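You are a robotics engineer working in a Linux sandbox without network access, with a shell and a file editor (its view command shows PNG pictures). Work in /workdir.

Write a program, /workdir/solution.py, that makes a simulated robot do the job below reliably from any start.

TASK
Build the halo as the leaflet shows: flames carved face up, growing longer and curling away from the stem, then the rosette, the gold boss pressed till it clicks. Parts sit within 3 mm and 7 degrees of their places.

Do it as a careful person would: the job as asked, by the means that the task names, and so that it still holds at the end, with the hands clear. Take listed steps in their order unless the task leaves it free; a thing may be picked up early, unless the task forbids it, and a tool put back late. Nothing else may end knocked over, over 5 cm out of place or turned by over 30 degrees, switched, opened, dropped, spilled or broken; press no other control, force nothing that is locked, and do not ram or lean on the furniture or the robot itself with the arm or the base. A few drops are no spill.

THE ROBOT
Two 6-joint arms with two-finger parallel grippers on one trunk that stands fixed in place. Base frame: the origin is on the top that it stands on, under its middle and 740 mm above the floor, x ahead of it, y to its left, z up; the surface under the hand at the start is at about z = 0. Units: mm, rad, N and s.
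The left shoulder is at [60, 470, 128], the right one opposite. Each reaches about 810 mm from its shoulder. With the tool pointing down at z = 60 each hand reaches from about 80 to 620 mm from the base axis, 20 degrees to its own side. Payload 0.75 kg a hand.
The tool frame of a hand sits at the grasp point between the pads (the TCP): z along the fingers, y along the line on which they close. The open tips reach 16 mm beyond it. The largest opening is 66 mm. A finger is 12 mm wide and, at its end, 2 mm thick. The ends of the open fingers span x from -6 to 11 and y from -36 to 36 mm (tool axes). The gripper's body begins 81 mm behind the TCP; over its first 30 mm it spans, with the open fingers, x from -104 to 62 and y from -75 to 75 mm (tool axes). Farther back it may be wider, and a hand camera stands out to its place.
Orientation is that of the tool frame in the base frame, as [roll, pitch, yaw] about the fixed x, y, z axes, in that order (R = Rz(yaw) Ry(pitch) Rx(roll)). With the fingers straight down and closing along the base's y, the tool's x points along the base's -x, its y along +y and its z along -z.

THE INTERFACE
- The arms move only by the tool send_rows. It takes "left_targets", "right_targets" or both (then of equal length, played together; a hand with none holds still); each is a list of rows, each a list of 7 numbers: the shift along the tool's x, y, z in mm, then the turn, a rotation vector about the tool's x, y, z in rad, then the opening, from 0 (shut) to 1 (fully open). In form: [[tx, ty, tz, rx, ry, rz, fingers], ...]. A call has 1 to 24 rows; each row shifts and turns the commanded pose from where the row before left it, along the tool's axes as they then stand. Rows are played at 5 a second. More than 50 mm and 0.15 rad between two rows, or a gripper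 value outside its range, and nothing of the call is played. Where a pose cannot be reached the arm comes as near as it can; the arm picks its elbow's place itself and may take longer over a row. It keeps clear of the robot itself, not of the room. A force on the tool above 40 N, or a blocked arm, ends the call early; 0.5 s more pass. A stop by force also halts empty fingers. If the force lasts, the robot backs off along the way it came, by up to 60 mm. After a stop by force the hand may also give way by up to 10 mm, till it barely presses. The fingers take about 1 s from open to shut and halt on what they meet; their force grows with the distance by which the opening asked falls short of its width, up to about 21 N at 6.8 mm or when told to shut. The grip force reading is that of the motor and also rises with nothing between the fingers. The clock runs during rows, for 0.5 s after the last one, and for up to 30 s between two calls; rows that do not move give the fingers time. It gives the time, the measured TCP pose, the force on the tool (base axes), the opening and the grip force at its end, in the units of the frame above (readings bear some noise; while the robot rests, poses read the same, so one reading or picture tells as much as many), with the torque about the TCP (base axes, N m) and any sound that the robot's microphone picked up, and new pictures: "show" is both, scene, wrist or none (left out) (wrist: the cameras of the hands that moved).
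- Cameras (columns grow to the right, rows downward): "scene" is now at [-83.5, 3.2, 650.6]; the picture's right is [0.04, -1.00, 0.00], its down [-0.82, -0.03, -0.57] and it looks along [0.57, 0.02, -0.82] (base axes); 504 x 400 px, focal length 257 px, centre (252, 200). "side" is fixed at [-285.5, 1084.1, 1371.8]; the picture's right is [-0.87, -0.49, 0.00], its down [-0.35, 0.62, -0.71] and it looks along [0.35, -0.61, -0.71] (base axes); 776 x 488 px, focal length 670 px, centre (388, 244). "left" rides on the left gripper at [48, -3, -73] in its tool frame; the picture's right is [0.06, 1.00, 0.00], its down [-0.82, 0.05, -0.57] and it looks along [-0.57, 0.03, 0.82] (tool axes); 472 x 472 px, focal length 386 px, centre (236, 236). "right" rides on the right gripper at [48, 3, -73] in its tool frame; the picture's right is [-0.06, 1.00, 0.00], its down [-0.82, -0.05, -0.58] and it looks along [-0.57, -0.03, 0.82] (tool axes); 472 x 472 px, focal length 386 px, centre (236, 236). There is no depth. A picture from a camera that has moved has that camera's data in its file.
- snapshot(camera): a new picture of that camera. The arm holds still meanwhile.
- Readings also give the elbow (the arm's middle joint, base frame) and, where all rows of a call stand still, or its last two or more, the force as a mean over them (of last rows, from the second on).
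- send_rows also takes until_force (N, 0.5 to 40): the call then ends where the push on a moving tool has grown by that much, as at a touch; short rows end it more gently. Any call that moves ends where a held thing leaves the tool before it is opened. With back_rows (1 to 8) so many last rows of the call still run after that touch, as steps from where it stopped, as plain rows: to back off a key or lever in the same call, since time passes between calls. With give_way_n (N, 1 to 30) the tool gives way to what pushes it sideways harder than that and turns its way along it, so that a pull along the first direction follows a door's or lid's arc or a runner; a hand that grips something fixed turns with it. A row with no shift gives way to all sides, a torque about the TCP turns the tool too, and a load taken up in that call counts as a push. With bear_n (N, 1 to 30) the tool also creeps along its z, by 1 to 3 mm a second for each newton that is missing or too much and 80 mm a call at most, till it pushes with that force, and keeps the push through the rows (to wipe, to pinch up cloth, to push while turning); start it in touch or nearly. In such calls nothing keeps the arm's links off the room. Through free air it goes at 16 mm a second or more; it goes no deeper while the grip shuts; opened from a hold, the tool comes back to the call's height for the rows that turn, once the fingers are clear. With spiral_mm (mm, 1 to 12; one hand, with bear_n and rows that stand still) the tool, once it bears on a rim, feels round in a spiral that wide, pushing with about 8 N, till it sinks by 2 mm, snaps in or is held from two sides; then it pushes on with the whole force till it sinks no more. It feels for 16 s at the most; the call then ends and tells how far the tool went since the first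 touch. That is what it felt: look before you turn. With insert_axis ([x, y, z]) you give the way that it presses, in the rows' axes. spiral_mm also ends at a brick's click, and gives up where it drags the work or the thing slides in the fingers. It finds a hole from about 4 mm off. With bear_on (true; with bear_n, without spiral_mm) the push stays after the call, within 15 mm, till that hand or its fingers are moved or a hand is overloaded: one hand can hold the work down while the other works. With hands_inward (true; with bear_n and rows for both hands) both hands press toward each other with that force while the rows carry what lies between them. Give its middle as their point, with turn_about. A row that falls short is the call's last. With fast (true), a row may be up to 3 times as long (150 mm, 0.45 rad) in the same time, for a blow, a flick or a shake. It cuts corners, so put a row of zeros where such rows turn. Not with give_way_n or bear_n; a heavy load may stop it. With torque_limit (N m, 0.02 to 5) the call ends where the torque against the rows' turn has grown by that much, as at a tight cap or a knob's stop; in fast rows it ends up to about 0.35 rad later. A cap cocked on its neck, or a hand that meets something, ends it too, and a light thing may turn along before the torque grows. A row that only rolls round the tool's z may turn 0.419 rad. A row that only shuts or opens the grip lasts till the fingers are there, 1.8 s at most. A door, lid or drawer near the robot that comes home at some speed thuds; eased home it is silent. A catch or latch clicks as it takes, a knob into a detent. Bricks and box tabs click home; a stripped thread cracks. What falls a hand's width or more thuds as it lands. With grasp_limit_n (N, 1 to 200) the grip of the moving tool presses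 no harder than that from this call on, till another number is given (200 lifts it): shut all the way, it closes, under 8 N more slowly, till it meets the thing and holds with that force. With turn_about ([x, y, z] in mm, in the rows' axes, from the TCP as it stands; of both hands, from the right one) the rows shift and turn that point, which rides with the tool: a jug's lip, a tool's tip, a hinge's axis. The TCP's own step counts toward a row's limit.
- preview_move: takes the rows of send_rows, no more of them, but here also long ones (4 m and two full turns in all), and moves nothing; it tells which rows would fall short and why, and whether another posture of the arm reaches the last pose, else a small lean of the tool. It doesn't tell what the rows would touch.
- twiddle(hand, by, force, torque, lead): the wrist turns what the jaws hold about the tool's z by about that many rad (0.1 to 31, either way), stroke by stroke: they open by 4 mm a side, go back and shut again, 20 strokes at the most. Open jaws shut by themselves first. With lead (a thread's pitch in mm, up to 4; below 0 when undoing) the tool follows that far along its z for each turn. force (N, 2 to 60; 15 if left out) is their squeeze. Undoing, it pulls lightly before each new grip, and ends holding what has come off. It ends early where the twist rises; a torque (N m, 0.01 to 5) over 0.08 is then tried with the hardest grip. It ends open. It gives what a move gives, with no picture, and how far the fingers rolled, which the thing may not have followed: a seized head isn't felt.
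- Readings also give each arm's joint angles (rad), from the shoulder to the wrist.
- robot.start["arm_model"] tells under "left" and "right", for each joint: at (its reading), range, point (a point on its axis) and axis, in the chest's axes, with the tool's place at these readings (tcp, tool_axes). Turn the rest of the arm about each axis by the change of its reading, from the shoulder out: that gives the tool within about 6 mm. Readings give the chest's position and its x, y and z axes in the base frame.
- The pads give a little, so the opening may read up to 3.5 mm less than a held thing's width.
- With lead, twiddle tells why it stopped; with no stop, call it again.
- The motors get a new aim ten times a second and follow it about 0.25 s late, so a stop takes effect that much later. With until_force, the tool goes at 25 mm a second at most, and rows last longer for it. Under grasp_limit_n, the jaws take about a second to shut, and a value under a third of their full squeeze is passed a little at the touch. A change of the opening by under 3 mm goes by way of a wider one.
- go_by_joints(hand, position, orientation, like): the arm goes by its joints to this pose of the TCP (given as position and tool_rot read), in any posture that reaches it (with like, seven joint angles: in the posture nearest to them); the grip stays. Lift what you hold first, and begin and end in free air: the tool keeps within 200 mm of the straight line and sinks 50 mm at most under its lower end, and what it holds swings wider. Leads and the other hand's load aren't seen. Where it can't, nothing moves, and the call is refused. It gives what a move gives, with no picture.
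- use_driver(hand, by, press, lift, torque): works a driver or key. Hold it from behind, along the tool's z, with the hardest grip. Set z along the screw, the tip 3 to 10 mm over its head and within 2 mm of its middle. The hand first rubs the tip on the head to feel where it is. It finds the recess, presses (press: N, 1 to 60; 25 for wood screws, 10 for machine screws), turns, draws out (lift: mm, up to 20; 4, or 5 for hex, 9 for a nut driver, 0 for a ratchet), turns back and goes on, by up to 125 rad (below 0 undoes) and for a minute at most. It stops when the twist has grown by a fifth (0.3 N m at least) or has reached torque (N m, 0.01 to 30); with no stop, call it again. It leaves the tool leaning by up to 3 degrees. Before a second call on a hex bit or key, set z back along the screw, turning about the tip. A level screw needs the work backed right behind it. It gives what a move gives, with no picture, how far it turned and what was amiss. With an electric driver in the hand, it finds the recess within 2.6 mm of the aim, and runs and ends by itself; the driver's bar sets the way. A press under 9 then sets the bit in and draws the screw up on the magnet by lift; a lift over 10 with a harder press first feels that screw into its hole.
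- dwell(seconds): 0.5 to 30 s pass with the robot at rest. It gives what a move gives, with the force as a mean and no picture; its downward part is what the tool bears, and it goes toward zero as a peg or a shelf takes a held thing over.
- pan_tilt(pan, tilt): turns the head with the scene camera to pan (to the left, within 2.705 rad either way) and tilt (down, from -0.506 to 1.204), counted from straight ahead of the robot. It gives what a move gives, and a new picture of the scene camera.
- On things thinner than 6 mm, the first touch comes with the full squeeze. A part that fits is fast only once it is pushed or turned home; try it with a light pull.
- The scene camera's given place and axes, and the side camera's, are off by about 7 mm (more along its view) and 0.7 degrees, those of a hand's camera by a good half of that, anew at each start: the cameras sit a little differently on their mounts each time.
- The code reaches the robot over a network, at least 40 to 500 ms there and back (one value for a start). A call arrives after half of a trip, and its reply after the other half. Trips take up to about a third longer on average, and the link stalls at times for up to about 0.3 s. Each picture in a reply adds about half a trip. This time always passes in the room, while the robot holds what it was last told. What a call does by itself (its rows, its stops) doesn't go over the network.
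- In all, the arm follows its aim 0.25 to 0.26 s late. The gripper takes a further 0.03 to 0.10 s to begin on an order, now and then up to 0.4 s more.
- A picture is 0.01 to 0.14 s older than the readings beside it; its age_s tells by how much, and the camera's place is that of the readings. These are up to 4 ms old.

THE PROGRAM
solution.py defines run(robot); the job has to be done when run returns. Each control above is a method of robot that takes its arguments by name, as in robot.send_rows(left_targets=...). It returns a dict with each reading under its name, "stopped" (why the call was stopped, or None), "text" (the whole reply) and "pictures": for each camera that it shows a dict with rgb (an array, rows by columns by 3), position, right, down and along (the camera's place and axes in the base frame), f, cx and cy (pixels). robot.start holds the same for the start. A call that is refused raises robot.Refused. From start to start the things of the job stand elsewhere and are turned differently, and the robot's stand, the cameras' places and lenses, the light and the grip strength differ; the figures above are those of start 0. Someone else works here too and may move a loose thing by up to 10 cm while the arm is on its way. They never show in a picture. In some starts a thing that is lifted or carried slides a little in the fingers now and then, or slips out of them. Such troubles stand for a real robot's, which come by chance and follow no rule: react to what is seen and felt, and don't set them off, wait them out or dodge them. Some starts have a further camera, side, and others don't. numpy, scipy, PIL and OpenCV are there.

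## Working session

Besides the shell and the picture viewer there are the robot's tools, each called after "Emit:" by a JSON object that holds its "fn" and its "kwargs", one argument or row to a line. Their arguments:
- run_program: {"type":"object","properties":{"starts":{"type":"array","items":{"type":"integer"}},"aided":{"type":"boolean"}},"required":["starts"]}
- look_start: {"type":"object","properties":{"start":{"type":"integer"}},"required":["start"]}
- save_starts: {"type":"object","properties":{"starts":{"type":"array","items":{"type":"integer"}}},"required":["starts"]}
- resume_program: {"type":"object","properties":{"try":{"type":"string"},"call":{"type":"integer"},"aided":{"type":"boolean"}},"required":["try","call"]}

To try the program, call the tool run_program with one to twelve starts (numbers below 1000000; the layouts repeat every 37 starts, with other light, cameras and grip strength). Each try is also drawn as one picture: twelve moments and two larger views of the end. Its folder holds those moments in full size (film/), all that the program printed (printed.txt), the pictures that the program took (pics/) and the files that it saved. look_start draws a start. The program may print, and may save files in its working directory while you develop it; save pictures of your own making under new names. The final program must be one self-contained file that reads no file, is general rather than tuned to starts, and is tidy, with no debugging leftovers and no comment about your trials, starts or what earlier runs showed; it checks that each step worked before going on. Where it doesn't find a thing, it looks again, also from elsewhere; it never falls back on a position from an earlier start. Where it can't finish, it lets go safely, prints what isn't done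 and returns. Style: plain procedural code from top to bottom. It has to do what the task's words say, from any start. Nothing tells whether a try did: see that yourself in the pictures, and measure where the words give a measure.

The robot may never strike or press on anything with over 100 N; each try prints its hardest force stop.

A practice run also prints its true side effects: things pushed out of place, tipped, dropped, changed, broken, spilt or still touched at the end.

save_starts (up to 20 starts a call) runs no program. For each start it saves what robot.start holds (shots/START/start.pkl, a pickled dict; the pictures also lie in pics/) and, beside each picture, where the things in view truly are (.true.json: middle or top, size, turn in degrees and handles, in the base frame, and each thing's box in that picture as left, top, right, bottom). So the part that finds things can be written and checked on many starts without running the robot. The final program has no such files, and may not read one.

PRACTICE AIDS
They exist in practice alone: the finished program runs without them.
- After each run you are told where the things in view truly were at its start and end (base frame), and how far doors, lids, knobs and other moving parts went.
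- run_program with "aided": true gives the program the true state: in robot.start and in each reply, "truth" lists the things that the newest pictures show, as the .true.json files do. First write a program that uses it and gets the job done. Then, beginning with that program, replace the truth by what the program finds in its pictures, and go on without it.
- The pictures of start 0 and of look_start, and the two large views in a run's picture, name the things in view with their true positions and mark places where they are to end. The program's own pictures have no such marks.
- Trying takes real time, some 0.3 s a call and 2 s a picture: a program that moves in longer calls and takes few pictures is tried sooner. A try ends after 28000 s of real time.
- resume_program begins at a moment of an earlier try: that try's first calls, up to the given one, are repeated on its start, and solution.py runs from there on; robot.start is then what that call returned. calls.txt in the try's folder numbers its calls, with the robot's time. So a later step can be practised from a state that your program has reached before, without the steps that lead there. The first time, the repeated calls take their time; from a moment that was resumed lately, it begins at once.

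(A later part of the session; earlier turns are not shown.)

Emit:
{"fn": "run_program", "kwargs": {
  "starts": [273,274,275,287,293,268,276,285,286,262,271,265]
}}

```text
start 273: the program ran to its end; ended at 1420 s after 413 calls; force stops 0; side effects: none; picture: runs/047_start273/film.png
truly, at the start (base frame, mm): halo disc middle [215.0, 74.0, 19.0], turned -71.0 degrees; crown flame middle [183.0, -369.0, 8.0], turned -154.0 degrees; left long flame middle [397.0, 105.0, 8.0], turned -131.0 degrees; right long flame middle [536.0, -310.0, 8.0], turned -168.0 degrees; left medium flame middle [328.0, 267.0, 8.0], turned 82.0 degrees; right medium flame middle [425.0, -13.0, 8.0], turned -110.0 degrees; left short flame middle [346.0, -274.0, 8.0], turned 18.0 degrees; right short flame middle [462.0, 384.0, 8.0], turned 51.0 degrees; left tiny flame middle [267.0, 357.0, 8.0], turned 110.0 degrees; right tiny flame middle [290.0, -183.0, 8.0], turned 106.0 degrees; lotus rosette middle [418.0, -168.0, 7.0], turned -43.0 degrees; gold boss middle [410.0, 196.0, 9.0], turned -35.0 degrees; halo leaflet middle [619.0, -10.0, 133.0], turned -90.0 degrees
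truly, at the end (base frame, mm): halo disc middle [183.0, -13.0, 19.0], turned -73.0 degrees; crown flame middle [302.0, 25.0, 8.0], turned 19.0 degrees; left long flame middle [266.0, 67.0, 8.0], turned 54.0 degrees; right long flame middle [296.0, -30.0, 8.0], turned -18.0 degrees; left medium flame middle [210.0, 81.0, 8.0], turned 90.0 degrees; right medium flame middle [259.0, -73.0, 8.0], turned -54.0 degrees; left short flame middle [162.0, 61.0, 8.0], turned 126.0 degrees; right short flame middle [208.0, -85.0, 8.0], turned -91.0 degrees; left tiny flame middle [138.0, 20.0, 8.0], turned 161.0 degrees; right tiny flame middle [165.0, -65.0, 8.0], turned -127.0 degrees; lotus rosette middle [208.0, -5.0, 23.0], turned 17.0 degrees; gold boss middle [208.0, -5.0, 38.0], turned -75.0 degrees; bud finial middle [240.0, 450.0, 21.0], turned -90.0 degrees; lantern roof middle [365.0, 545.0, 32.0], turned -90.0 degrees; battery candle middle [240.0, 650.0, 31.0], turned -90.0 degrees; lantern base middle [335.0, 790.0, 20.0], turned -90.0 degrees
The halo is built and the boss has clicked.

start 274: the program ran to its end; ended at 1334 s after 381 calls; force stops 0; side effects: none; picture: runs/047_start274/film.png
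truly, at the start (base frame, mm): halo disc middle [187.0, 5.0, 19.0], turned 172.0 degrees; crown flame middle [323.0, -442.0, 8.0], turned -98.0 degrees; left long flame middle [333.0, 330.0, 8.0], turned -132.0 degrees; right long flame middle [380.0, -35.0, 8.0], turned -121.0 degrees; left medium flame middle [364.0, 120.0, 8.0], turned -68.0 degrees; right medium flame middle [76.0, 211.0, 8.0], turned -177.0 degrees; left short flame middle [327.0, -193.0, 8.0], turned -68.0 degrees; right short flame middle [452.0, 384.0, 8.0], turned -98.0 degrees; left tiny flame middle [239.0, 173.0, 8.0], turned 81.0 degrees; right tiny flame middle [235.0, -136.0, 8.0], turned -167.0 degrees; lotus rosette middle [431.0, -306.0, 7.0], turned -113.0 degrees; gold boss middle [187.0, 384.0, 9.0], turned -151.0 degrees; halo leaflet middle [552.0, 7.0, 133.0], turned -90.0 degrees
truly, at the end (base frame, mm): halo disc middle [220.0, -28.0, 19.0], turned 36.0 degrees; crown flame middle [147.0, 73.0, 8.0], turned 125.0 degrees; left long flame middle [118.0, 26.0, 8.0], turned 161.0 degrees; right long flame middle [200.0, 85.0, 8.0], turned 90.0 degrees; left medium flame middle [122.0, -31.0, 8.0], turned -163.0 degrees; right medium flame middle [253.0, 64.0, 8.0], turned 55.0 degrees; left short flame middle [156.0, -71.0, 8.0], turned -126.0 degrees; right short flame middle [280.0, 19.0, 8.0], turned 18.0 degrees; left tiny flame middle [203.0, -81.0, 8.0], turned -90.0 degrees; right tiny flame middle [276.0, -29.0, 8.0], turned -18.0 degrees; lotus rosette middle [205.0, -6.0, 23.0], turned -99.0 degrees; gold boss middle [204.0, -7.0, 38.0], turned 116.0 degrees; lantern roof middle [315.0, 545.0, 32.0], turned -90.0 degrees; bud finial middle [190.0, 450.0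, 21.0], turned -90.0 degrees; battery candle middle [190.0, 650.0, 31.0], turned -90.0 degrees; lantern base middle [285.0, 790.0, 20.0], turned -90.0 degrees
The halo is built and the boss has clicked.

start 275: the program ran to its end; ended at 1270 s after 394 calls; force stops 0; side effects: none; picture: runs/047_start275/film.png
truly, at the start (base frame, mm): halo disc middle [288.0, -15.0, 19.0], turned -93.0 degrees; crown flame middle [115.0, -154.0, 8.0], turned 57.0 degrees; left long flame middle [191.0, 343.0, 8.0], turned -118.0 degrees; right long flame middle [250.0, -140.0, 8.0], turned 17.0 degrees; left medium flame middle [134.0, 154.0, 8.0], turned -140.0 degrees; right medium flame middle [393.0, 269.0, 8.0], turned -68.0 degrees; left short flame middle [378.0, -190.0, 8.0], turned -96.0 degrees; right short flame middle [365.0, 137.0, 8.0], turned 23.0 degrees; left tiny flame middle [235.0, 132.0, 8.0], turned -165.0 degrees; right tiny flame middle [210.0, -333.0, 8.0], turned -36.0 degrees; lotus rosette middle [506.0, -440.0, 7.0], turned 159.0 degrees; gold boss middle [497.0, 327.0, 9.0], turned 35.0 degrees; halo leaflet middle [579.0, -65.0, 133.0], turned -101.0 degrees
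truly, at the end (base frame, mm): halo disc middle [219.0, 11.0, 19.0], turned 111.0 degrees; crown flame middle [103.0, -34.0, 8.0], turned -159.0 degrees; left long flame middle [142.0, -73.0, 8.0], turned -123.0 degrees; right long flame middle [105.0, 21.0, 8.0], turned 165.0 degrees; left medium flame middle [197.0, -84.0, 8.0], turned -87.0 degrees; right medium flame middle [140.0, 67.0, 8.0], turned 129.0 degrees; left short flame middle [244.0, -62.0, 8.0], turned -51.0 degrees; right short flame middle [190.0, 81.0, 8.0], turned 93.0 degrees; left tiny flame middle [267.0, -19.0, 8.0], turned -16.0 degrees; right tiny flame middle [235.0, 64.0, 8.0], turned 57.0 degrees; lotus rosette middle [195.0, 1.0, 23.0], turned -114.0 degrees; gold boss middle [195.0, 1.0, 38.0], turned -7.0 degrees; bud finial middle [240.0, 450.0, 21.0], turned -90.0 degrees; lantern roof middle [365.0, 545.0, 32.0], turned -90.0 degrees; battery candle middle [240.0, 650.0, 31.0], turned -90.0 degrees; lantern base middle [335.0, 790.0, 20.0], turned -90.0 degrees
The left medium flame did not go in and is laid down again.
The halo is built and the boss has clicked.

start 287: the program ran to its end; ended at 1397 s after 431 calls; force stops 0; side effects: none; picture: runs/047_start287/film.png
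truly, at the start (base frame, mm): halo disc middle [295.0, 1.0, 19.0], turned -96.0 degrees; crown flame middle [279.0, -342.0, 8.0], turned 96.0 degrees; left long flame middle [242.0, 168.0, 8.0], turned -42.0 degrees; right long flame middle [457.0, -348.0, 8.0], turned -163.0 degrees; left medium flame middle [425.0, 255.0, 8.0], turned -105.0 degrees; right medium flame middle [161.0, 341.0, 8.0], turned 50.0 degrees; left short flame middle [298.0, -160.0, 8.0], turned -166.0 degrees; right short flame middle [334.0, 129.0, 8.0], turned 174.0 degrees; left tiny flame middle [450.0, 152.0, 8.0], turned 10.0 degrees; right tiny flame middle [436.0, -139.0, 8.0], turned -98.0 degrees; lotus rosette middle [207.0, -178.0, 7.0], turned -52.0 degrees; gold boss middle [456.0, 13.0, 9.0], turned 177.0 degrees; halo leaflet middle [601.0, -3.0, 133.0], turned -90.0 degrees
truly, at the end (base frame, mm): halo disc middle [170.0, -1.0, 19.0], turned -71.0 degrees; crown flame middle [287.0, 40.0, 8.0], turned 18.0 degrees; left long flame middle [250.0, 81.0, 8.0], turned 55.0 degrees; right long flame middle [283.0, -15.0, 8.0], turned -18.0 degrees; left medium flame middle [194.0, 93.0, 8.0], turned 91.0 degrees; right medium flame middle [247.0, -60.0, 8.0], turned -54.0 degrees; left short flame middle [147.0, 72.0, 8.0], turned 127.0 degrees; right short flame middle [197.0, -73.0, 8.0], turned -89.0 degrees; left tiny flame middle [123.0, 30.0, 8.0], turned 163.0 degrees; right tiny flame middle [153.0, -55.0, 8.0], turned -124.0 degrees; lotus rosette middle [194.0, 8.0, 23.0], turned -26.0 degrees; gold boss middle [194.0, 8.0, 38.0], turned 106.0 degrees; bud finial middle [240.0, 450.0, 21.0], turned -90.0 degrees; lantern roof middle [365.0, 545.0, 32.0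], turned -90.0 degrees; battery candle middle [240.0, 650.0, 31.0], turned -90.0 degrees; lantern base middle [335.0, 790.0, 20.0], turned -90.0 degrees
The halo is built and the boss has clicked.

start 293: the program ran to its end; ended at 1439 s after 423 calls; force stops 0; side effects: none; picture: runs/047_start293/film.png
truly, at the start (base frame, mm): halo disc middle [224.0, -45.0, 19.0], turned -105.0 degrees; crown flame middle [117.0, -320.0, 8.0], turned 85.0 degrees; left long flame middle [372.0, 121.0, 8.0], turned 159.0 degrees; right long flame middle [241.0, -349.0, 8.0], turned 155.0 degrees; left medium flame middle [149.0, 180.0, 8.0], turned -132.0 degrees; right medium flame middle [250.0, 118.0, 8.0], turned 87.0 degrees; left short flame middle [382.0, -256.0, 8.0], turned 91.0 degrees; right short flame middle [368.0, 230.0, 8.0], turned -91.0 degrees; left tiny flame middle [381.0, -16.0, 8.0], turned 101.0 degrees; right tiny flame middle [176.0, -230.0, 8.0], turned -167.0 degrees; lotus rosette middle [350.0, -469.0, 7.0], turned 60.0 degrees; gold boss middle [405.0, -127.0, 9.0], turned -13.0 degrees; lantern roof middle [315.0, 495.0, 32.0], turned -90.0 degrees; bud finial middle [190.0, 400.0, 21.0], turned -90.0 degrees; battery candle middle [190.0, 600.0, 31.0], turned -90.0 degrees; lantern leaflet middle [569.0, 740.0, 133.0], turned -90.0 degrees
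truly, at the end (base frame, mm): halo disc middle [210.0, -28.0, 19.0], turned 38.0 degrees; crown flame middle [133.0, 69.0, 8.0], turned 128.0 degrees; left long flame middle [107.0, 21.0, 8.0], turned 164.0 degrees; right long flame middle [186.0, 84.0, 8.0], turned 92.0 degrees; left medium flame middle [113.0, -36.0, 8.0], turned -160.0 degrees; right medium flame middle [240.0, 64.0, 8.0], turned 56.0 degrees; left short flame middle [148.0, -74.0, 8.0], turned -124.0 degrees; right short flame middle [268.0, 21.0, 8.0], turned 20.0 degrees; left tiny flame middle [196.0, -83.0, 8.0], turned -88.0 degrees; right tiny flame middle [266.0, -27.0, 8.0], turned -16.0 degrees; lotus rosette middle [194.0, -8.0, 23.0], turned 129.0 degrees; gold boss middle [194.0, -8.0, 38.0], turned 18.0 degrees; lantern roof middle [315.0, 495.0, 32.0], turned -90.0 degrees; bud finial middle [190.0, 400.0, 21.0], turned -90.0 degrees; battery candle middle [190.0, 600.0, 31.0], turned -90.0 degrees; lantern base middle [285.0, 740.0, 20.0], turned -90.0 degrees
The crown flame did not go in and is laid down again.
The right long flame has slipped out of the fingers.
The right long flame did not go in and is laid down again.
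The right short flame did not go in and is laid down again.
The halo is built and the boss has clicked.

start 268: the program ran to its end; ended at 2580 s after 899 calls; force stops 1, the hardest at 52 N; side effects: none; picture: runs/047_start268/film.png
truly, at the start (base frame, mm): halo disc middle [185.0, -23.0, 19.0], turned 82.0 degrees; crown flame middle [137.0, -314.0, 8.0], turned 121.0 degrees; left long flame middle [117.0, 306.0, 8.0], turned 116.0 degrees; right long flame middle [390.0, -32.0, 8.0], turned 1.0 degrees; left medium flame middle [431.0, 74.0, 8.0], turned 28.0 degrees; right medium flame middle [277.0, 149.0, 8.0], turned -126.0 degrees; left short flame middle [467.0, -418.0, 8.0], turned 67.0 degrees; right short flame middle [129.0, 186.0, 8.0], turned -44.0 degrees; left tiny flame middle [421.0, 332.0, 8.0], turned -51.0 degrees; right tiny flame middle [327.0, -240.0, 8.0], turned 94.0 degrees; lotus rosette middle [409.0, -250.0, 7.0], turned 86.0 degrees; gold boss middle [343.0, 81.0, 9.0], turned 86.0 degrees; halo leaflet middle [595.0, -21.0, 133.0], turned -90.0 degrees
truly, at the end (base frame, mm): halo disc middle [288.0, -206.0, 19.0], turned 35.0 degrees; crown flame middle [217.0, -104.0, 8.0], turned 124.0 degrees; left long flame middle [188.0, -151.0, 8.0], turned 160.0 degrees; right long flame middle [271.0, -93.0, 8.0], turned 88.0 degrees; left medium flame middle [191.0, -208.0, 8.0], turned -164.0 degrees; right medium flame middle [324.0, -116.0, 8.0], turned 52.0 degrees; left short flame middle [423.0, -475.0, 8.0], turned 36.0 degrees; right short flame middle [129.0, 186.0, 8.0], turned -44.0 degrees; left tiny flame middle [421.0, 332.0, 8.0], turned -51.0 degrees; right tiny flame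 middle [369.0, -297.0, 8.0], turned 86.0 degrees; lotus rosette middle [409.0, -250.0, 7.0], turned 86.0 degrees; gold boss middle [343.0, 81.0, 9.0], turned 86.0 degrees; bud finial middle [240.0, 450.0, 21.0], turned -90.0 degrees; lantern roof middle [365.0, 545.0, 32.0], turned -90.0 degrees; battery candle middle [240.0, 650.0, 31.0], turned -90.0 degrees; lantern base middle [335.0, 790.0, 20.0], turned -90.0 degrees
The right long flame has slipped out of the fingers.
Not done: left short flame, right short flame, left tiny flame, right tiny flame, rosette, boss

start 276: the program ran to its end; ended at 1314 s after 389 calls; force stops 0; side effects: none; picture: runs/047_start276/film.png
truly, at the start (base frame, mm): halo disc middle [260.0, 27.0, 19.0], turned 85.0 degrees; crown flame middle [134.0, -180.0, 8.0], turned -97.0 degrees; left long flame middle [335.0, 320.0, 8.0], turned -13.0 degrees; right long flame middle [123.0, -302.0, 8.0], turned -111.0 degrees; left medium flame middle [320.0, 222.0, 8.0], turned 116.0 degrees; right medium flame middle [243.0, -210.0, 8.0], turned -81.0 degrees; left short flame middle [378.0, -188.0, 8.0], turned 84.0 degrees; right short flame middle [196.0, 172.0, 8.0], turned 111.0 degrees; left tiny flame middle [165.0, 253.0, 8.0], turned -137.0 degrees; right tiny flame middle [312.0, -303.0, 8.0], turned 30.0 degrees; lotus rosette middle [410.0, 2.0, 7.0], turned -73.0 degrees; gold boss middle [82.0, 21.0, 9.0], turned 169.0 degrees; lantern roof middle [315.0, 545.0, 32.0], turned -90.0 degrees; bud finial middle [190.0, 450.0, 21.0], turned -90.0 degrees; battery candle middle [190.0, 650.0, 31.0], turned -90.0 degrees; lantern leaflet middle [569.0, 790.0, 133.0], turned -90.0 degrees
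truly, at the end (base frame, mm): halo disc middle [191.0, -19.0, 19.0], turned -71.0 degrees; crown flame middle [308.0, 22.0, 8.0], turned 19.0 degrees; left long flame middle [271.0, 63.0, 8.0], turned 55.0 degrees; right long flame middle [304.0, -33.0, 8.0], turned -17.0 degrees; left medium flame middle [215.0, 75.0, 8.0], turned 92.0 degrees; right medium flame middle [269.0, -77.0, 8.0], turned -53.0 degrees; left short flame middle [168.0, 54.0, 8.0], turned 128.0 degrees; right short flame middle [218.0, -90.0, 8.0], turned -89.0 degrees; left tiny flame middle [144.0, 12.0, 8.0], turned 163.0 degrees; right tiny flame middle [174.0, -72.0, 8.0], turned -124.0 degrees; lotus rosette middle [215.0, -11.0, 23.0], turned -162.0 degrees; gold boss middle [215.0, -10.0, 38.0], turned 93.0 degrees; lantern roof middle [315.0, 545.0, 32.0], turned -90.0 degrees; bud finial middle [190.0, 450.0, 21.0], turned -90.0 degrees; battery candle middle [190.0, 650.0, 31.0], turned -90.0 degrees; lantern base middle [285.0, 790.0, 20.0], turned -90.0 degrees
The halo is built and the boss has clicked.

start 285: the program ran to its end; ended at 1251 s after 378 calls; force stops 0; side effects: none; picture: runs/047_start285/film.png
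truly, at the start (base frame, mm): halo disc middle [254.0, -63.0, 19.0], turned -2.0 degrees; crown flame middle [95.0, -294.0, 8.0], turned 118.0 degrees; left long flame middle [400.0, 95.0, 8.0], turned -101.0 degrees; right long flame middle [90.0, 58.0, 8.0], turned 96.0 degrees; left medium flame middle [253.0, 295.0, 8.0], turned 53.0 degrees; right medium flame middle [234.0, 103.0, 8.0], turned 62.0 degrees; left short flame middle [378.0, -142.0, 8.0], turned 120.0 degrees; right short flame middle [164.0, 205.0, 8.0], turned 32.0 degrees; left tiny flame middle [379.0, 206.0, 8.0], turned -123.0 degrees; right tiny flame middle [187.0, -219.0, 8.0], turned 84.0 degrees; lotus rosette middle [415.0, -328.0, 7.0], turned 139.0 degrees; gold boss middle [299.0, 97.0, 9.0], turned -174.0 degrees; halo leaflet middle [559.0, 9.0, 133.0], turned -90.0 degrees
truly, at the end (base frame, mm): halo disc middle [198.0, -31.0, 19.0], turned -2.0 degrees; crown flame middle [202.0, 93.0, 8.0], turned 89.0 degrees; left long flame middle [151.0, 73.0, 8.0], turned 125.0 degrees; right long flame middle [252.0, 70.0, 8.0], turned 53.0 degrees; left medium flame middle [119.0, 26.0, 8.0], turned 159.0 degrees; right medium flame middle [281.0, 21.0, 8.0], turned 17.0 degrees; left short flame middle [121.0, -26.0, 8.0], turned -165.0 degrees; right short flame middle [275.0, -31.0, 8.0], turned -20.0 degrees; left tiny flame middle [152.0, -63.0, 8.0], turned -129.0 degrees; right tiny flame middle [241.0, -66.0, 8.0], turned -56.0 degrees; lotus rosette middle [199.0, -5.0, 23.0], turned 179.0 degrees; gold boss middle [199.0, -5.0, 38.0], turned 172.0 degrees; lantern roof middle [315.0, 545.0, 32.0], turned -90.0 degrees; bud finial middle [190.0, 450.0, 21.0], turned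 -90.0 degrees; battery candle middle [190.0, 650.0, 31.0], turned -90.0 degrees; lantern base middle [285.0, 790.0, 20.0], turned -90.0 degrees
The right short flame did not go in and is laid down again.
The halo is built and the boss has clicked.

start 286: the program ran to its end; ended at 1273 s after 358 calls; force stops 0; side effects: none; picture: runs/047_start286/film.png
truly, at the start (base frame, mm): halo disc middle [323.0, -23.0, 19.0], turned 80.0 degrees; crown flame middle [425.0, -365.0, 8.0], turned 38.0 degrees; left long flame middle [353.0, 125.0, 8.0], turned 164.0 degrees; right long flame middle [314.0, -228.0, 8.0], turned -72.0 degrees; left medium flame middle [194.0, 253.0, 8.0], turned 171.0 degrees; right medium flame middle [183.0, 129.0, 8.0], turned 56.0 degrees; left short flame middle [276.0, -465.0, 8.0], turned 157.0 degrees; right short flame middle [325.0, 248.0, 8.0], turned -104.0 degrees; left tiny flame middle [39.0, 293.0, 8.0], turned 91.0 degrees; right tiny flame middle [99.0, 7.0, 8.0], turned 144.0 degrees; lotus rosette middle [139.0, -196.0, 7.0], turned -95.0 degrees; gold boss middle [189.0, 351.0, 9.0], turned -10.0 degrees; lantern roof middle [315.0, 545.0, 32.0], turned -90.0 degrees; bud finial middle [190.0, 450.0, 21.0], turned -90.0 degrees; battery candle middle [190.0, 650.0, 31.0], turned -90.0 degrees; lantern leaflet middle [568.0, 790.0, 133.0], turned -90.0 degrees
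truly, at the end (base frame, mm): halo disc middle [199.0, -13.0, 19.0], turned -70.0 degrees; crown flame middle [316.0, 29.0, 8.0], turned 20.0 degrees; left long flame middle [278.0, 70.0, 8.0], turned 56.0 degrees; right long flame middle [312.0, -26.0, 8.0], turned -17.0 degrees; left medium flame middle [223.0, 82.0, 8.0], turned 92.0 degrees; right medium flame middle [277.0, -71.0, 8.0], turned -53.0 degrees; left short flame middle [176.0, 60.0, 8.0], turned 127.0 degrees; right short flame middle [227.0, -84.0, 8.0], turned -89.0 degrees; left tiny flame middle [152.0, 18.0, 8.0], turned 163.0 degrees; right tiny flame middle [182.0, -66.0, 8.0], turned -125.0 degrees; lotus rosette middle [224.0, -4.0, 23.0], turned -70.0 degrees; gold boss middle [223.0, -4.0, 38.0], turned -20.0 degrees; lantern roof middle [315.0, 545.0, 32.0], turned -90.0 degrees; bud finial middle [190.0, 450.0, 21.0], turned -90.0 degrees; battery candle middle [190.0, 650.0, 31.0], turned -90.0 degrees; lantern base middle [285.0, 790.0, 20.0], turned -90.0 degrees
The halo is built and the boss has clicked.

start 262: the program ran to its end; ended at 1474 s after 449 calls; force stops 0; side effects: none; picture: runs/047_start262/film.png
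truly, at the start (base frame, mm): halo disc middle [400.0, -36.0, 19.0], turned -179.0 degrees; crown flame middle [99.0, -288.0, 8.0], turned 94.0 degrees; left long flame middle [396.0, 157.0, 8.0], turned 86.0 degrees; right long flame middle [104.0, -66.0, 8.0], turned 33.0 degrees; left medium flame middle [326.0, 354.0, 8.0], turned 97.0 degrees; right medium flame middle [161.0, 33.0, 8.0], turned 45.0 degrees; left short flame middle [278.0, -329.0, 8.0], turned 166.0 degrees; right short flame middle [450.0, 328.0, 8.0], turned 116.0 degrees; left tiny flame middle [187.0, 286.0, 8.0], turned -35.0 degrees; right tiny flame middle [277.0, -34.0, 8.0], turned 38.0 degrees; lotus rosette middle [547.0, -307.0, 7.0], turned -155.0 degrees; gold boss middle [284.0, 174.0, 9.0], turned 169.0 degrees; halo leaflet middle [612.0, 42.0, 133.0], turned -91.0 degrees
truly, at the end (base frame, mm): halo disc middle [197.0, -19.0, 19.0], turned -32.0 degrees; crown flame middle [262.0, 87.0, 8.0], turned 59.0 degrees; left long flame middle [208.0, 95.0, 8.0], turned 94.0 degrees; right long flame middle [294.0, 42.0, 8.0], turned 23.0 degrees; left medium flame middle [157.0, 71.0, 8.0], turned 129.0 degrees; right medium flame middle [294.0, -15.0, 8.0], turned -14.0 degrees; left short flame middle [133.0, 24.0, 8.0], turned 165.0 degrees; right short flame middle [263.0, -57.0, 8.0], turned -50.0 degrees; left tiny flame middle [141.0, -23.0, 8.0], turned -158.0 degrees; right tiny flame middle [217.0, -71.0, 8.0], turned -86.0 degrees; lotus rosette middle [210.0, 3.0, 23.0], turned -77.0 degrees; gold boss middle [210.0, 4.0, 38.0], turned 173.0 degrees; bud finial middle [240.0, 450.0, 21.0], turned -90.0 degrees; lantern roof middle [365.0, 545.0, 32.0], turned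 -90.0 degrees; battery candle middle [240.0, 650.0, 31.0], turned -90.0 degrees; lantern base middle [335.0, 790.0, 20.0], turned -90.0 degrees
The left short flame did not go in and is laid down again.
The left short flame has slipped out of the fingers.
The left short flame did not go in and is laid down again.
The right short flame did not go in and is laid down again.
The halo is built and the boss has clicked.

start 271: the program ran to its end; ended at 1365 s after 362 calls; force stops 0; side effects: none; picture: runs/047_start271/film.png
truly, at the start (base frame, mm): halo disc middle [334.0, -51.0, 19.0], turned -29.0 degrees; crown flame middle [196.0, -348.0, 8.0], turned 9.0 degrees; left long flame middle [119.0, 67.0, 8.0], turned 148.0 degrees; right long flame middle [131.0, -55.0, 8.0], turned 44.0 degrees; left medium flame middle [288.0, 156.0, 8.0], turned 100.0 degrees; right medium flame middle [225.0, 237.0, 8.0], turned -10.0 degrees; left short flame middle [33.0, -108.0, 8.0], turned -169.0 degrees; right short flame middle [126.0, 198.0, 8.0], turned -15.0 degrees; left tiny flame middle [513.0, 249.0, 8.0], turned -20.0 degrees; right tiny flame middle [184.0, -168.0, 8.0], turned -24.0 degrees; lotus rosette middle [310.0, -270.0, 7.0], turned -40.0 degrees; gold boss middle [388.0, 106.0, 9.0], turned 50.0 degrees; halo leaflet middle [569.0, -60.0, 133.0], turned -90.0 degrees; bud finial middle [190.0, 400.0, 21.0], turned -90.0 degrees
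truly, at the end (base frame, mm): halo disc middle [181.0, -5.0, 19.0], turned -75.0 degrees; crown flame middle [301.0, 26.0, 8.0], turned 15.0 degrees; left long flame middle [268.0, 69.0, 8.0], turned 50.0 degrees; right long flame middle [293.0, -29.0, 8.0], turned -22.0 degrees; left medium flame middle [213.0, 87.0, 8.0], turned 87.0 degrees; right medium flame middle [254.0, -70.0, 8.0], turned -58.0 degrees; left short flame middle [164.0, 69.0, 8.0], turned 123.0 degrees; right short flame middle [203.0, -79.0, 8.0], turned -93.0 degrees; left tiny flame middle [137.0, 30.0, 8.0], turned 159.0 degrees; right tiny flame middle [160.0, -57.0, 8.0], turned -129.0 degrees; lotus rosette middle [206.0, 2.0, 23.0], turned 15.0 degrees; gold boss middle [206.0, 1.0, 38.0], turned 28.0 degrees; lantern roof middle [315.0, 495.0, 32.0], turned -90.0 degrees; bud finial middle [190.0, 400.0, 21.0], turned -90.0 degrees; battery candle middle [190.0, 600.0, 31.0], turned -90.0 degrees; lantern base middle [285.0, 740.0, 20.0], turned -90.0 degrees
The halo is built and the boss has clicked.

start 265: the program ran to its end; ended at 1594 s after 490 calls; force stops 0; side effects: none; picture: runs/047_start265/film.png
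truly, at the start (base frame, mm): halo disc middle [363.0, -49.0, 19.0], turned 136.0 degrees; crown flame middle [446.0, -379.0, 8.0], turned -19.0 degrees; left long flame middle [385.0, 171.0, 8.0], turned -90.0 degrees; right long flame middle [600.0, -271.0, 8.0], turned -9.0 degrees; left medium flame middle [406.0, 271.0, 8.0], turned -154.0 degrees; right medium flame middle [188.0, 79.0, 8.0], turned -169.0 degrees; left short flame middle [191.0, -340.0, 8.0], turned 67.0 degrees; right short flame middle [204.0, 346.0, 8.0], turned 7.0 degrees; left tiny flame middle [88.0, 146.0, 8.0], turned 170.0 degrees; right tiny flame middle [99.0, -229.0, 8.0], turned 170.0 degrees; lotus rosette middle [176.0, -107.0, 7.0], turned -143.0 degrees; gold boss middle [491.0, 298.0, 9.0], turned -177.0 degrees; lantern roof middle [365.0, 545.0, 32.0], turned -90.0 degrees; bud finial middle [240.0, 450.0, 21.0], turned -90.0 degrees; battery candle middle [240.0, 650.0, 31.0], turned -90.0 degrees; lantern base middle [335.0, 790.0, 20.0], turned -90.0 degrees
truly, at the end (base frame, mm): halo disc middle [177.0, -16.0, 19.0], turned -70.0 degrees; crown flame middle [293.0, 26.0, 8.0], turned 20.0 degrees; left long flame middle [256.0, 66.0, 8.0], turned 56.0 degrees; right long flame middle [291.0, -29.0, 8.0], turned -16.0 degrees; left medium flame middle [200.0, 78.0, 8.0], turned 92.0 degrees; right medium flame middle [256.0, -74.0, 8.0], turned -52.0 degrees; left short flame middle [153.0, 56.0, 8.0], turned 128.0 degrees; right short flame middle [206.0, -88.0, 8.0], turned -87.0 degrees; left tiny flame middle [130.0, 14.0, 8.0], turned 164.0 degrees; right tiny flame middle [161.0, -70.0, 8.0], turned -123.0 degrees; lotus rosette middle [201.0, -8.0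, 23.0], turned -116.0 degrees; gold boss middle [201.0, -7.0, 38.0], turned 145.0 degrees; bud finial middle [240.0, 450.0, 21.0], turned -90.0 degrees; lantern roof middle [365.0, 545.0, 32.0], turned -90.0 degrees; battery candle middle [240.0, 650.0, 31.0], turned -90.0 degrees; lantern base middle [335.0, 790.0, 20.0], turned -90.0 degrees
The halo is built and the boss has clicked.
```

View /workdir/runs/047_start268/film.png

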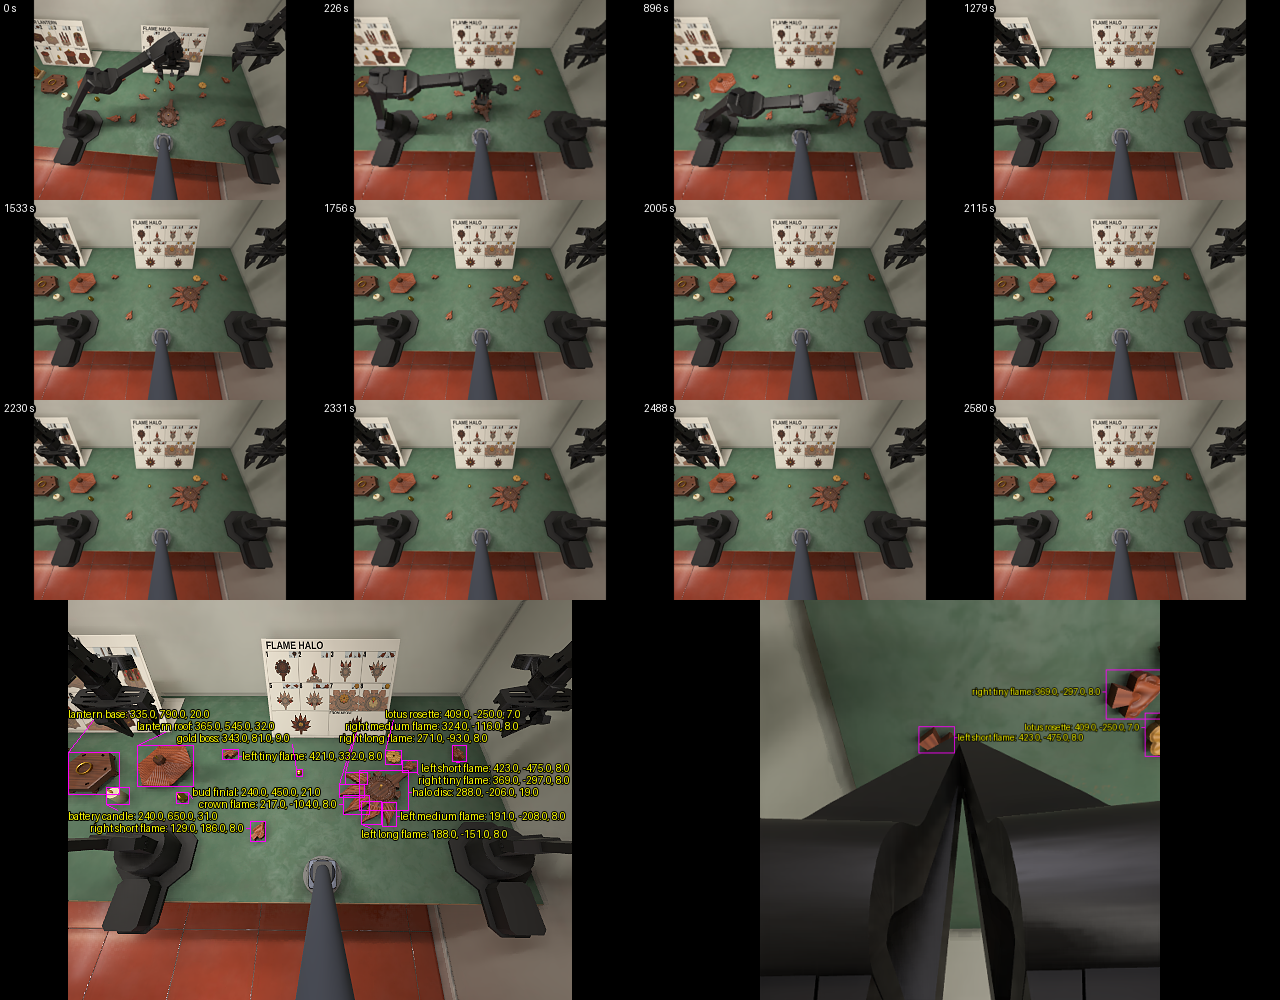

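```bash
cd /workdir; ls runs/047_start268; ls runs/047_start268/pics | grep -c png; ls runs/047_start268/pics | grep scene.png | tr -d '_a-z.' | tr '\n' ' '; cat runs/047_start268/pics/$(ls runs/047_start268/pics | grep scene.json | sed -n 20p) | cut -c1-500
```

```text
calls.txt
film
film.png
pics
printed.txt
solution.py
303
000 004 005 033 034 055 073 074 096 097 111 135 148 152 184 191 216 243 262 268 274 289 302 329 340 362 373 385 398 412 424 431 436 446 457 468 479 489 514 525 537 544 554 565 576 587 606 613 620 627 638 650 662 674 700 707 714 721 732 743 754 765 784 791 798 805 815 826 836 847 862 869 876 883 895 906 916 928 {"position": [-93.1, 0.1, 640.9], "right": [0.0013, -1.0, 0.0], "down": [-0.8908, -0.0012, -0.4544], "along": [0.4544, 0.0006, -0.8908], "f": 225.5, "cx": 252.0, "cy": 200.0, "age_s": 0.092}
```

```bash
cd /workdir && python3 - <<'E'
import cv2,numpy as np
ids='243 262 268 274 289 302 329 340 362 373 385 398 412 424 431 436'.split()
ims=[]
for i in ids:
    a=cv2.imread(f'runs/047_start268/pics/{i}_scene.png')[120:300,190:440]
    a=cv2.resize(a,None,fx=1.4,fy=1.4,interpolation=cv2.INTER_CUBIC);cv2.putText(a,i,(3,15),0,.6,(0,255,255),2);ims.append(a)
cv2.imwrite('v/m.png',np.vstack([np.hstack(ims[k:k+4]) for k in range(0,16,4)]))
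E
```

```text
(no output)
```

View /workdir/v/m.png

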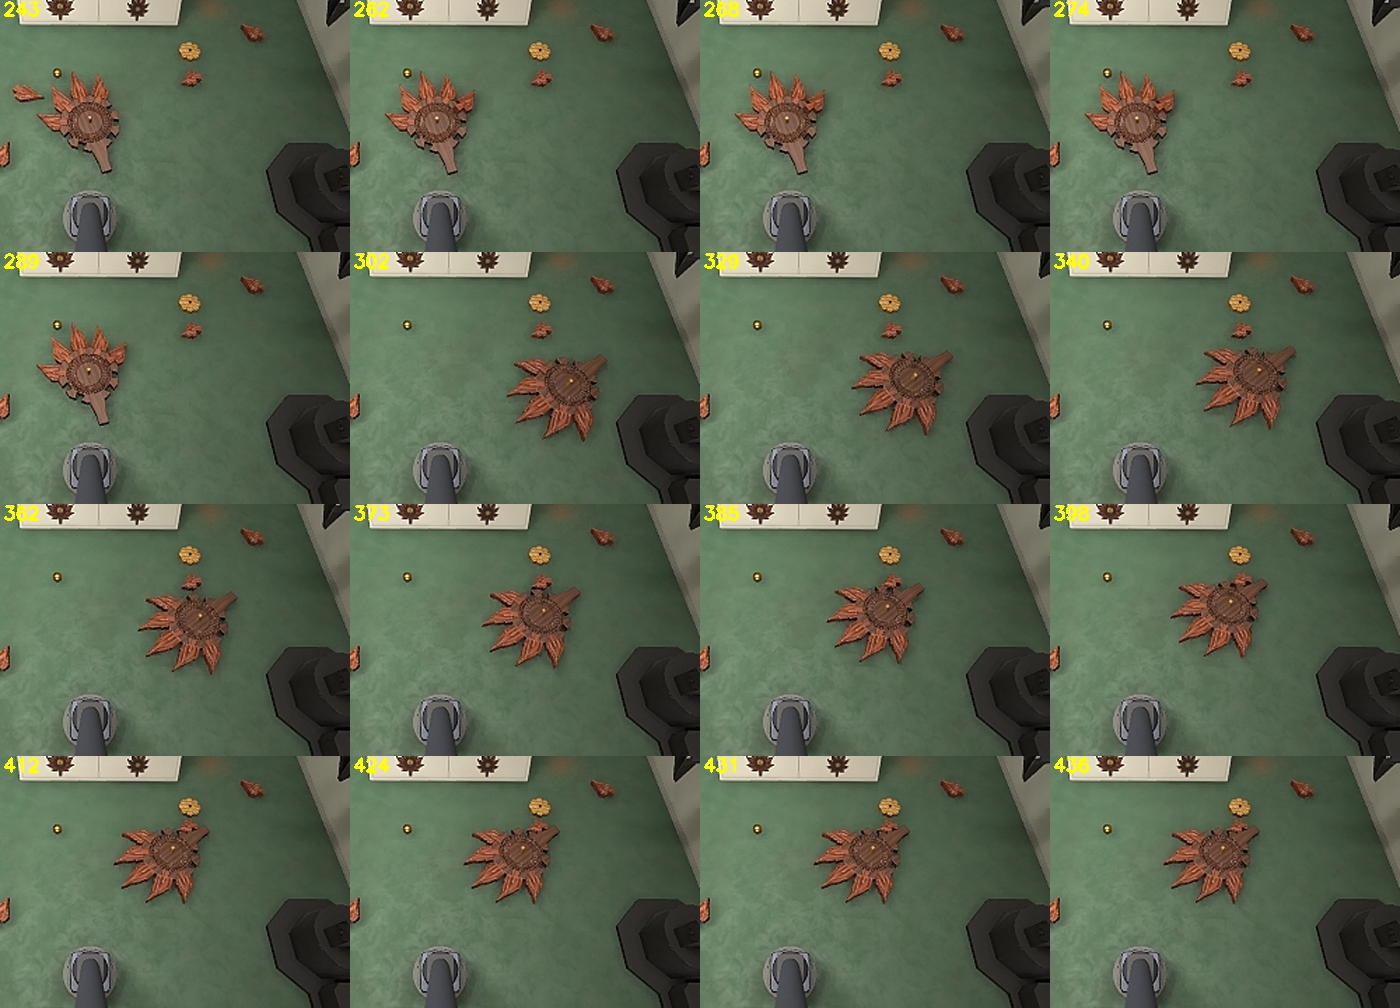

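```bash
cd /workdir && ls runs/047_start268/pics | grep png | awk -F_ '$1>=244 && $1<=329' | sed 's/.png//' | tr '\n' ' '; python3 - <<'E'
import cv2,numpy as np,glob
ids='257 259 260 261 267 273 283 299'.split()
ims=[]
for i in ids:
    f=glob.glob(f'runs/047_start268/pics/{i}_*.png')
    a=cv2.resize(cv2.imread(f[0]),(400,400)) if f else np.zeros((400,400,3),np.uint8)
    cv2.putText(a,i,(3,15),0,.6,(0,255,255),2);ims.append(a)
cv2.imwrite('v/m.png',np.vstack([np.hstack(ims[k:k+4]) for k in range(0,8,4)]))
E
```

```text
246_left 249_left 250_left 253_left 254_left 256_left 257_left 260_left 262_scene 264_right 266_right 268_scene 270_right 272_right 274_scene 276_right 289_scene 291_right 293_right 296_right 297_right 302_scene 304_right 308_left 312_right 316_left 321_right 329_scene 
```

View /workdir/v/m.png

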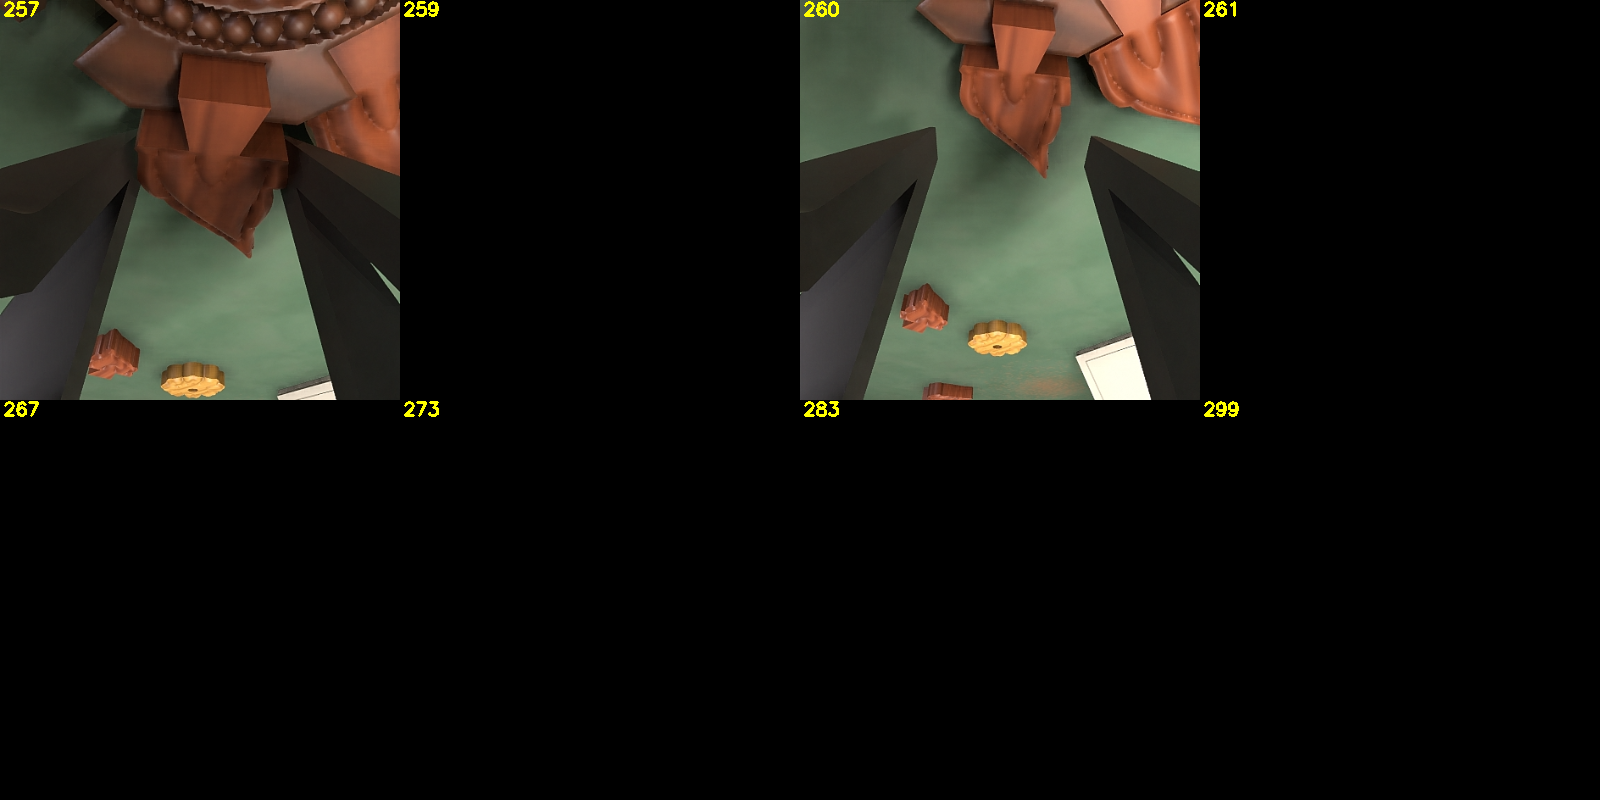

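```bash
cd /workdir && python3 - <<'E'
import cv2,numpy as np,glob
ids='264 266 276 291 293 296 297 321'.split()
ims=[]
for i in ids:
    f=glob.glob(f'runs/047_start268/pics/{i}_*.png')
    a=cv2.resize(cv2.imread(f[0]),(380,380))
    cv2.putText(a,i,(3,15),0,.6,(0,255,255),2);ims.append(a)
cv2.imwrite('v/m.png',np.vstack([np.hstack(ims[k:k+4]) for k in range(0,8,4)]))
E
sed -n '252,300p' runs/047_start268/calls.txt | awk '{printf "%s:%d:%s ",$1,$2,substr($4,1,1)}'
```

```text
252:825:s 253:827:s 254:829:s 255:832:s 256:837:s 257:840:s 258:842:s 259:845:s 260:849:s 261:850:p 262:852:g 263:856:s 264:860:s 265:861:g 266:867:s 267:868:s 268:874:s 269:875:g 270:880:s 271:881:s 272:887:s 273:888:g 274:894:s 275:896:s 276:902:s 277:903:s 278:904:g 279:908:s 280:911:s 281:914:s 282:917:s 283:918:s 284:922:s 285:924:s 286:927:s 287:928:p 288:930:g 289:935:s 290:939:s 291:944:s 292:947:s 293:950:s 294:951:s 295:955:s 296:957:s 297:960:s 298:962:p 299:963:g 300:968:s 
```

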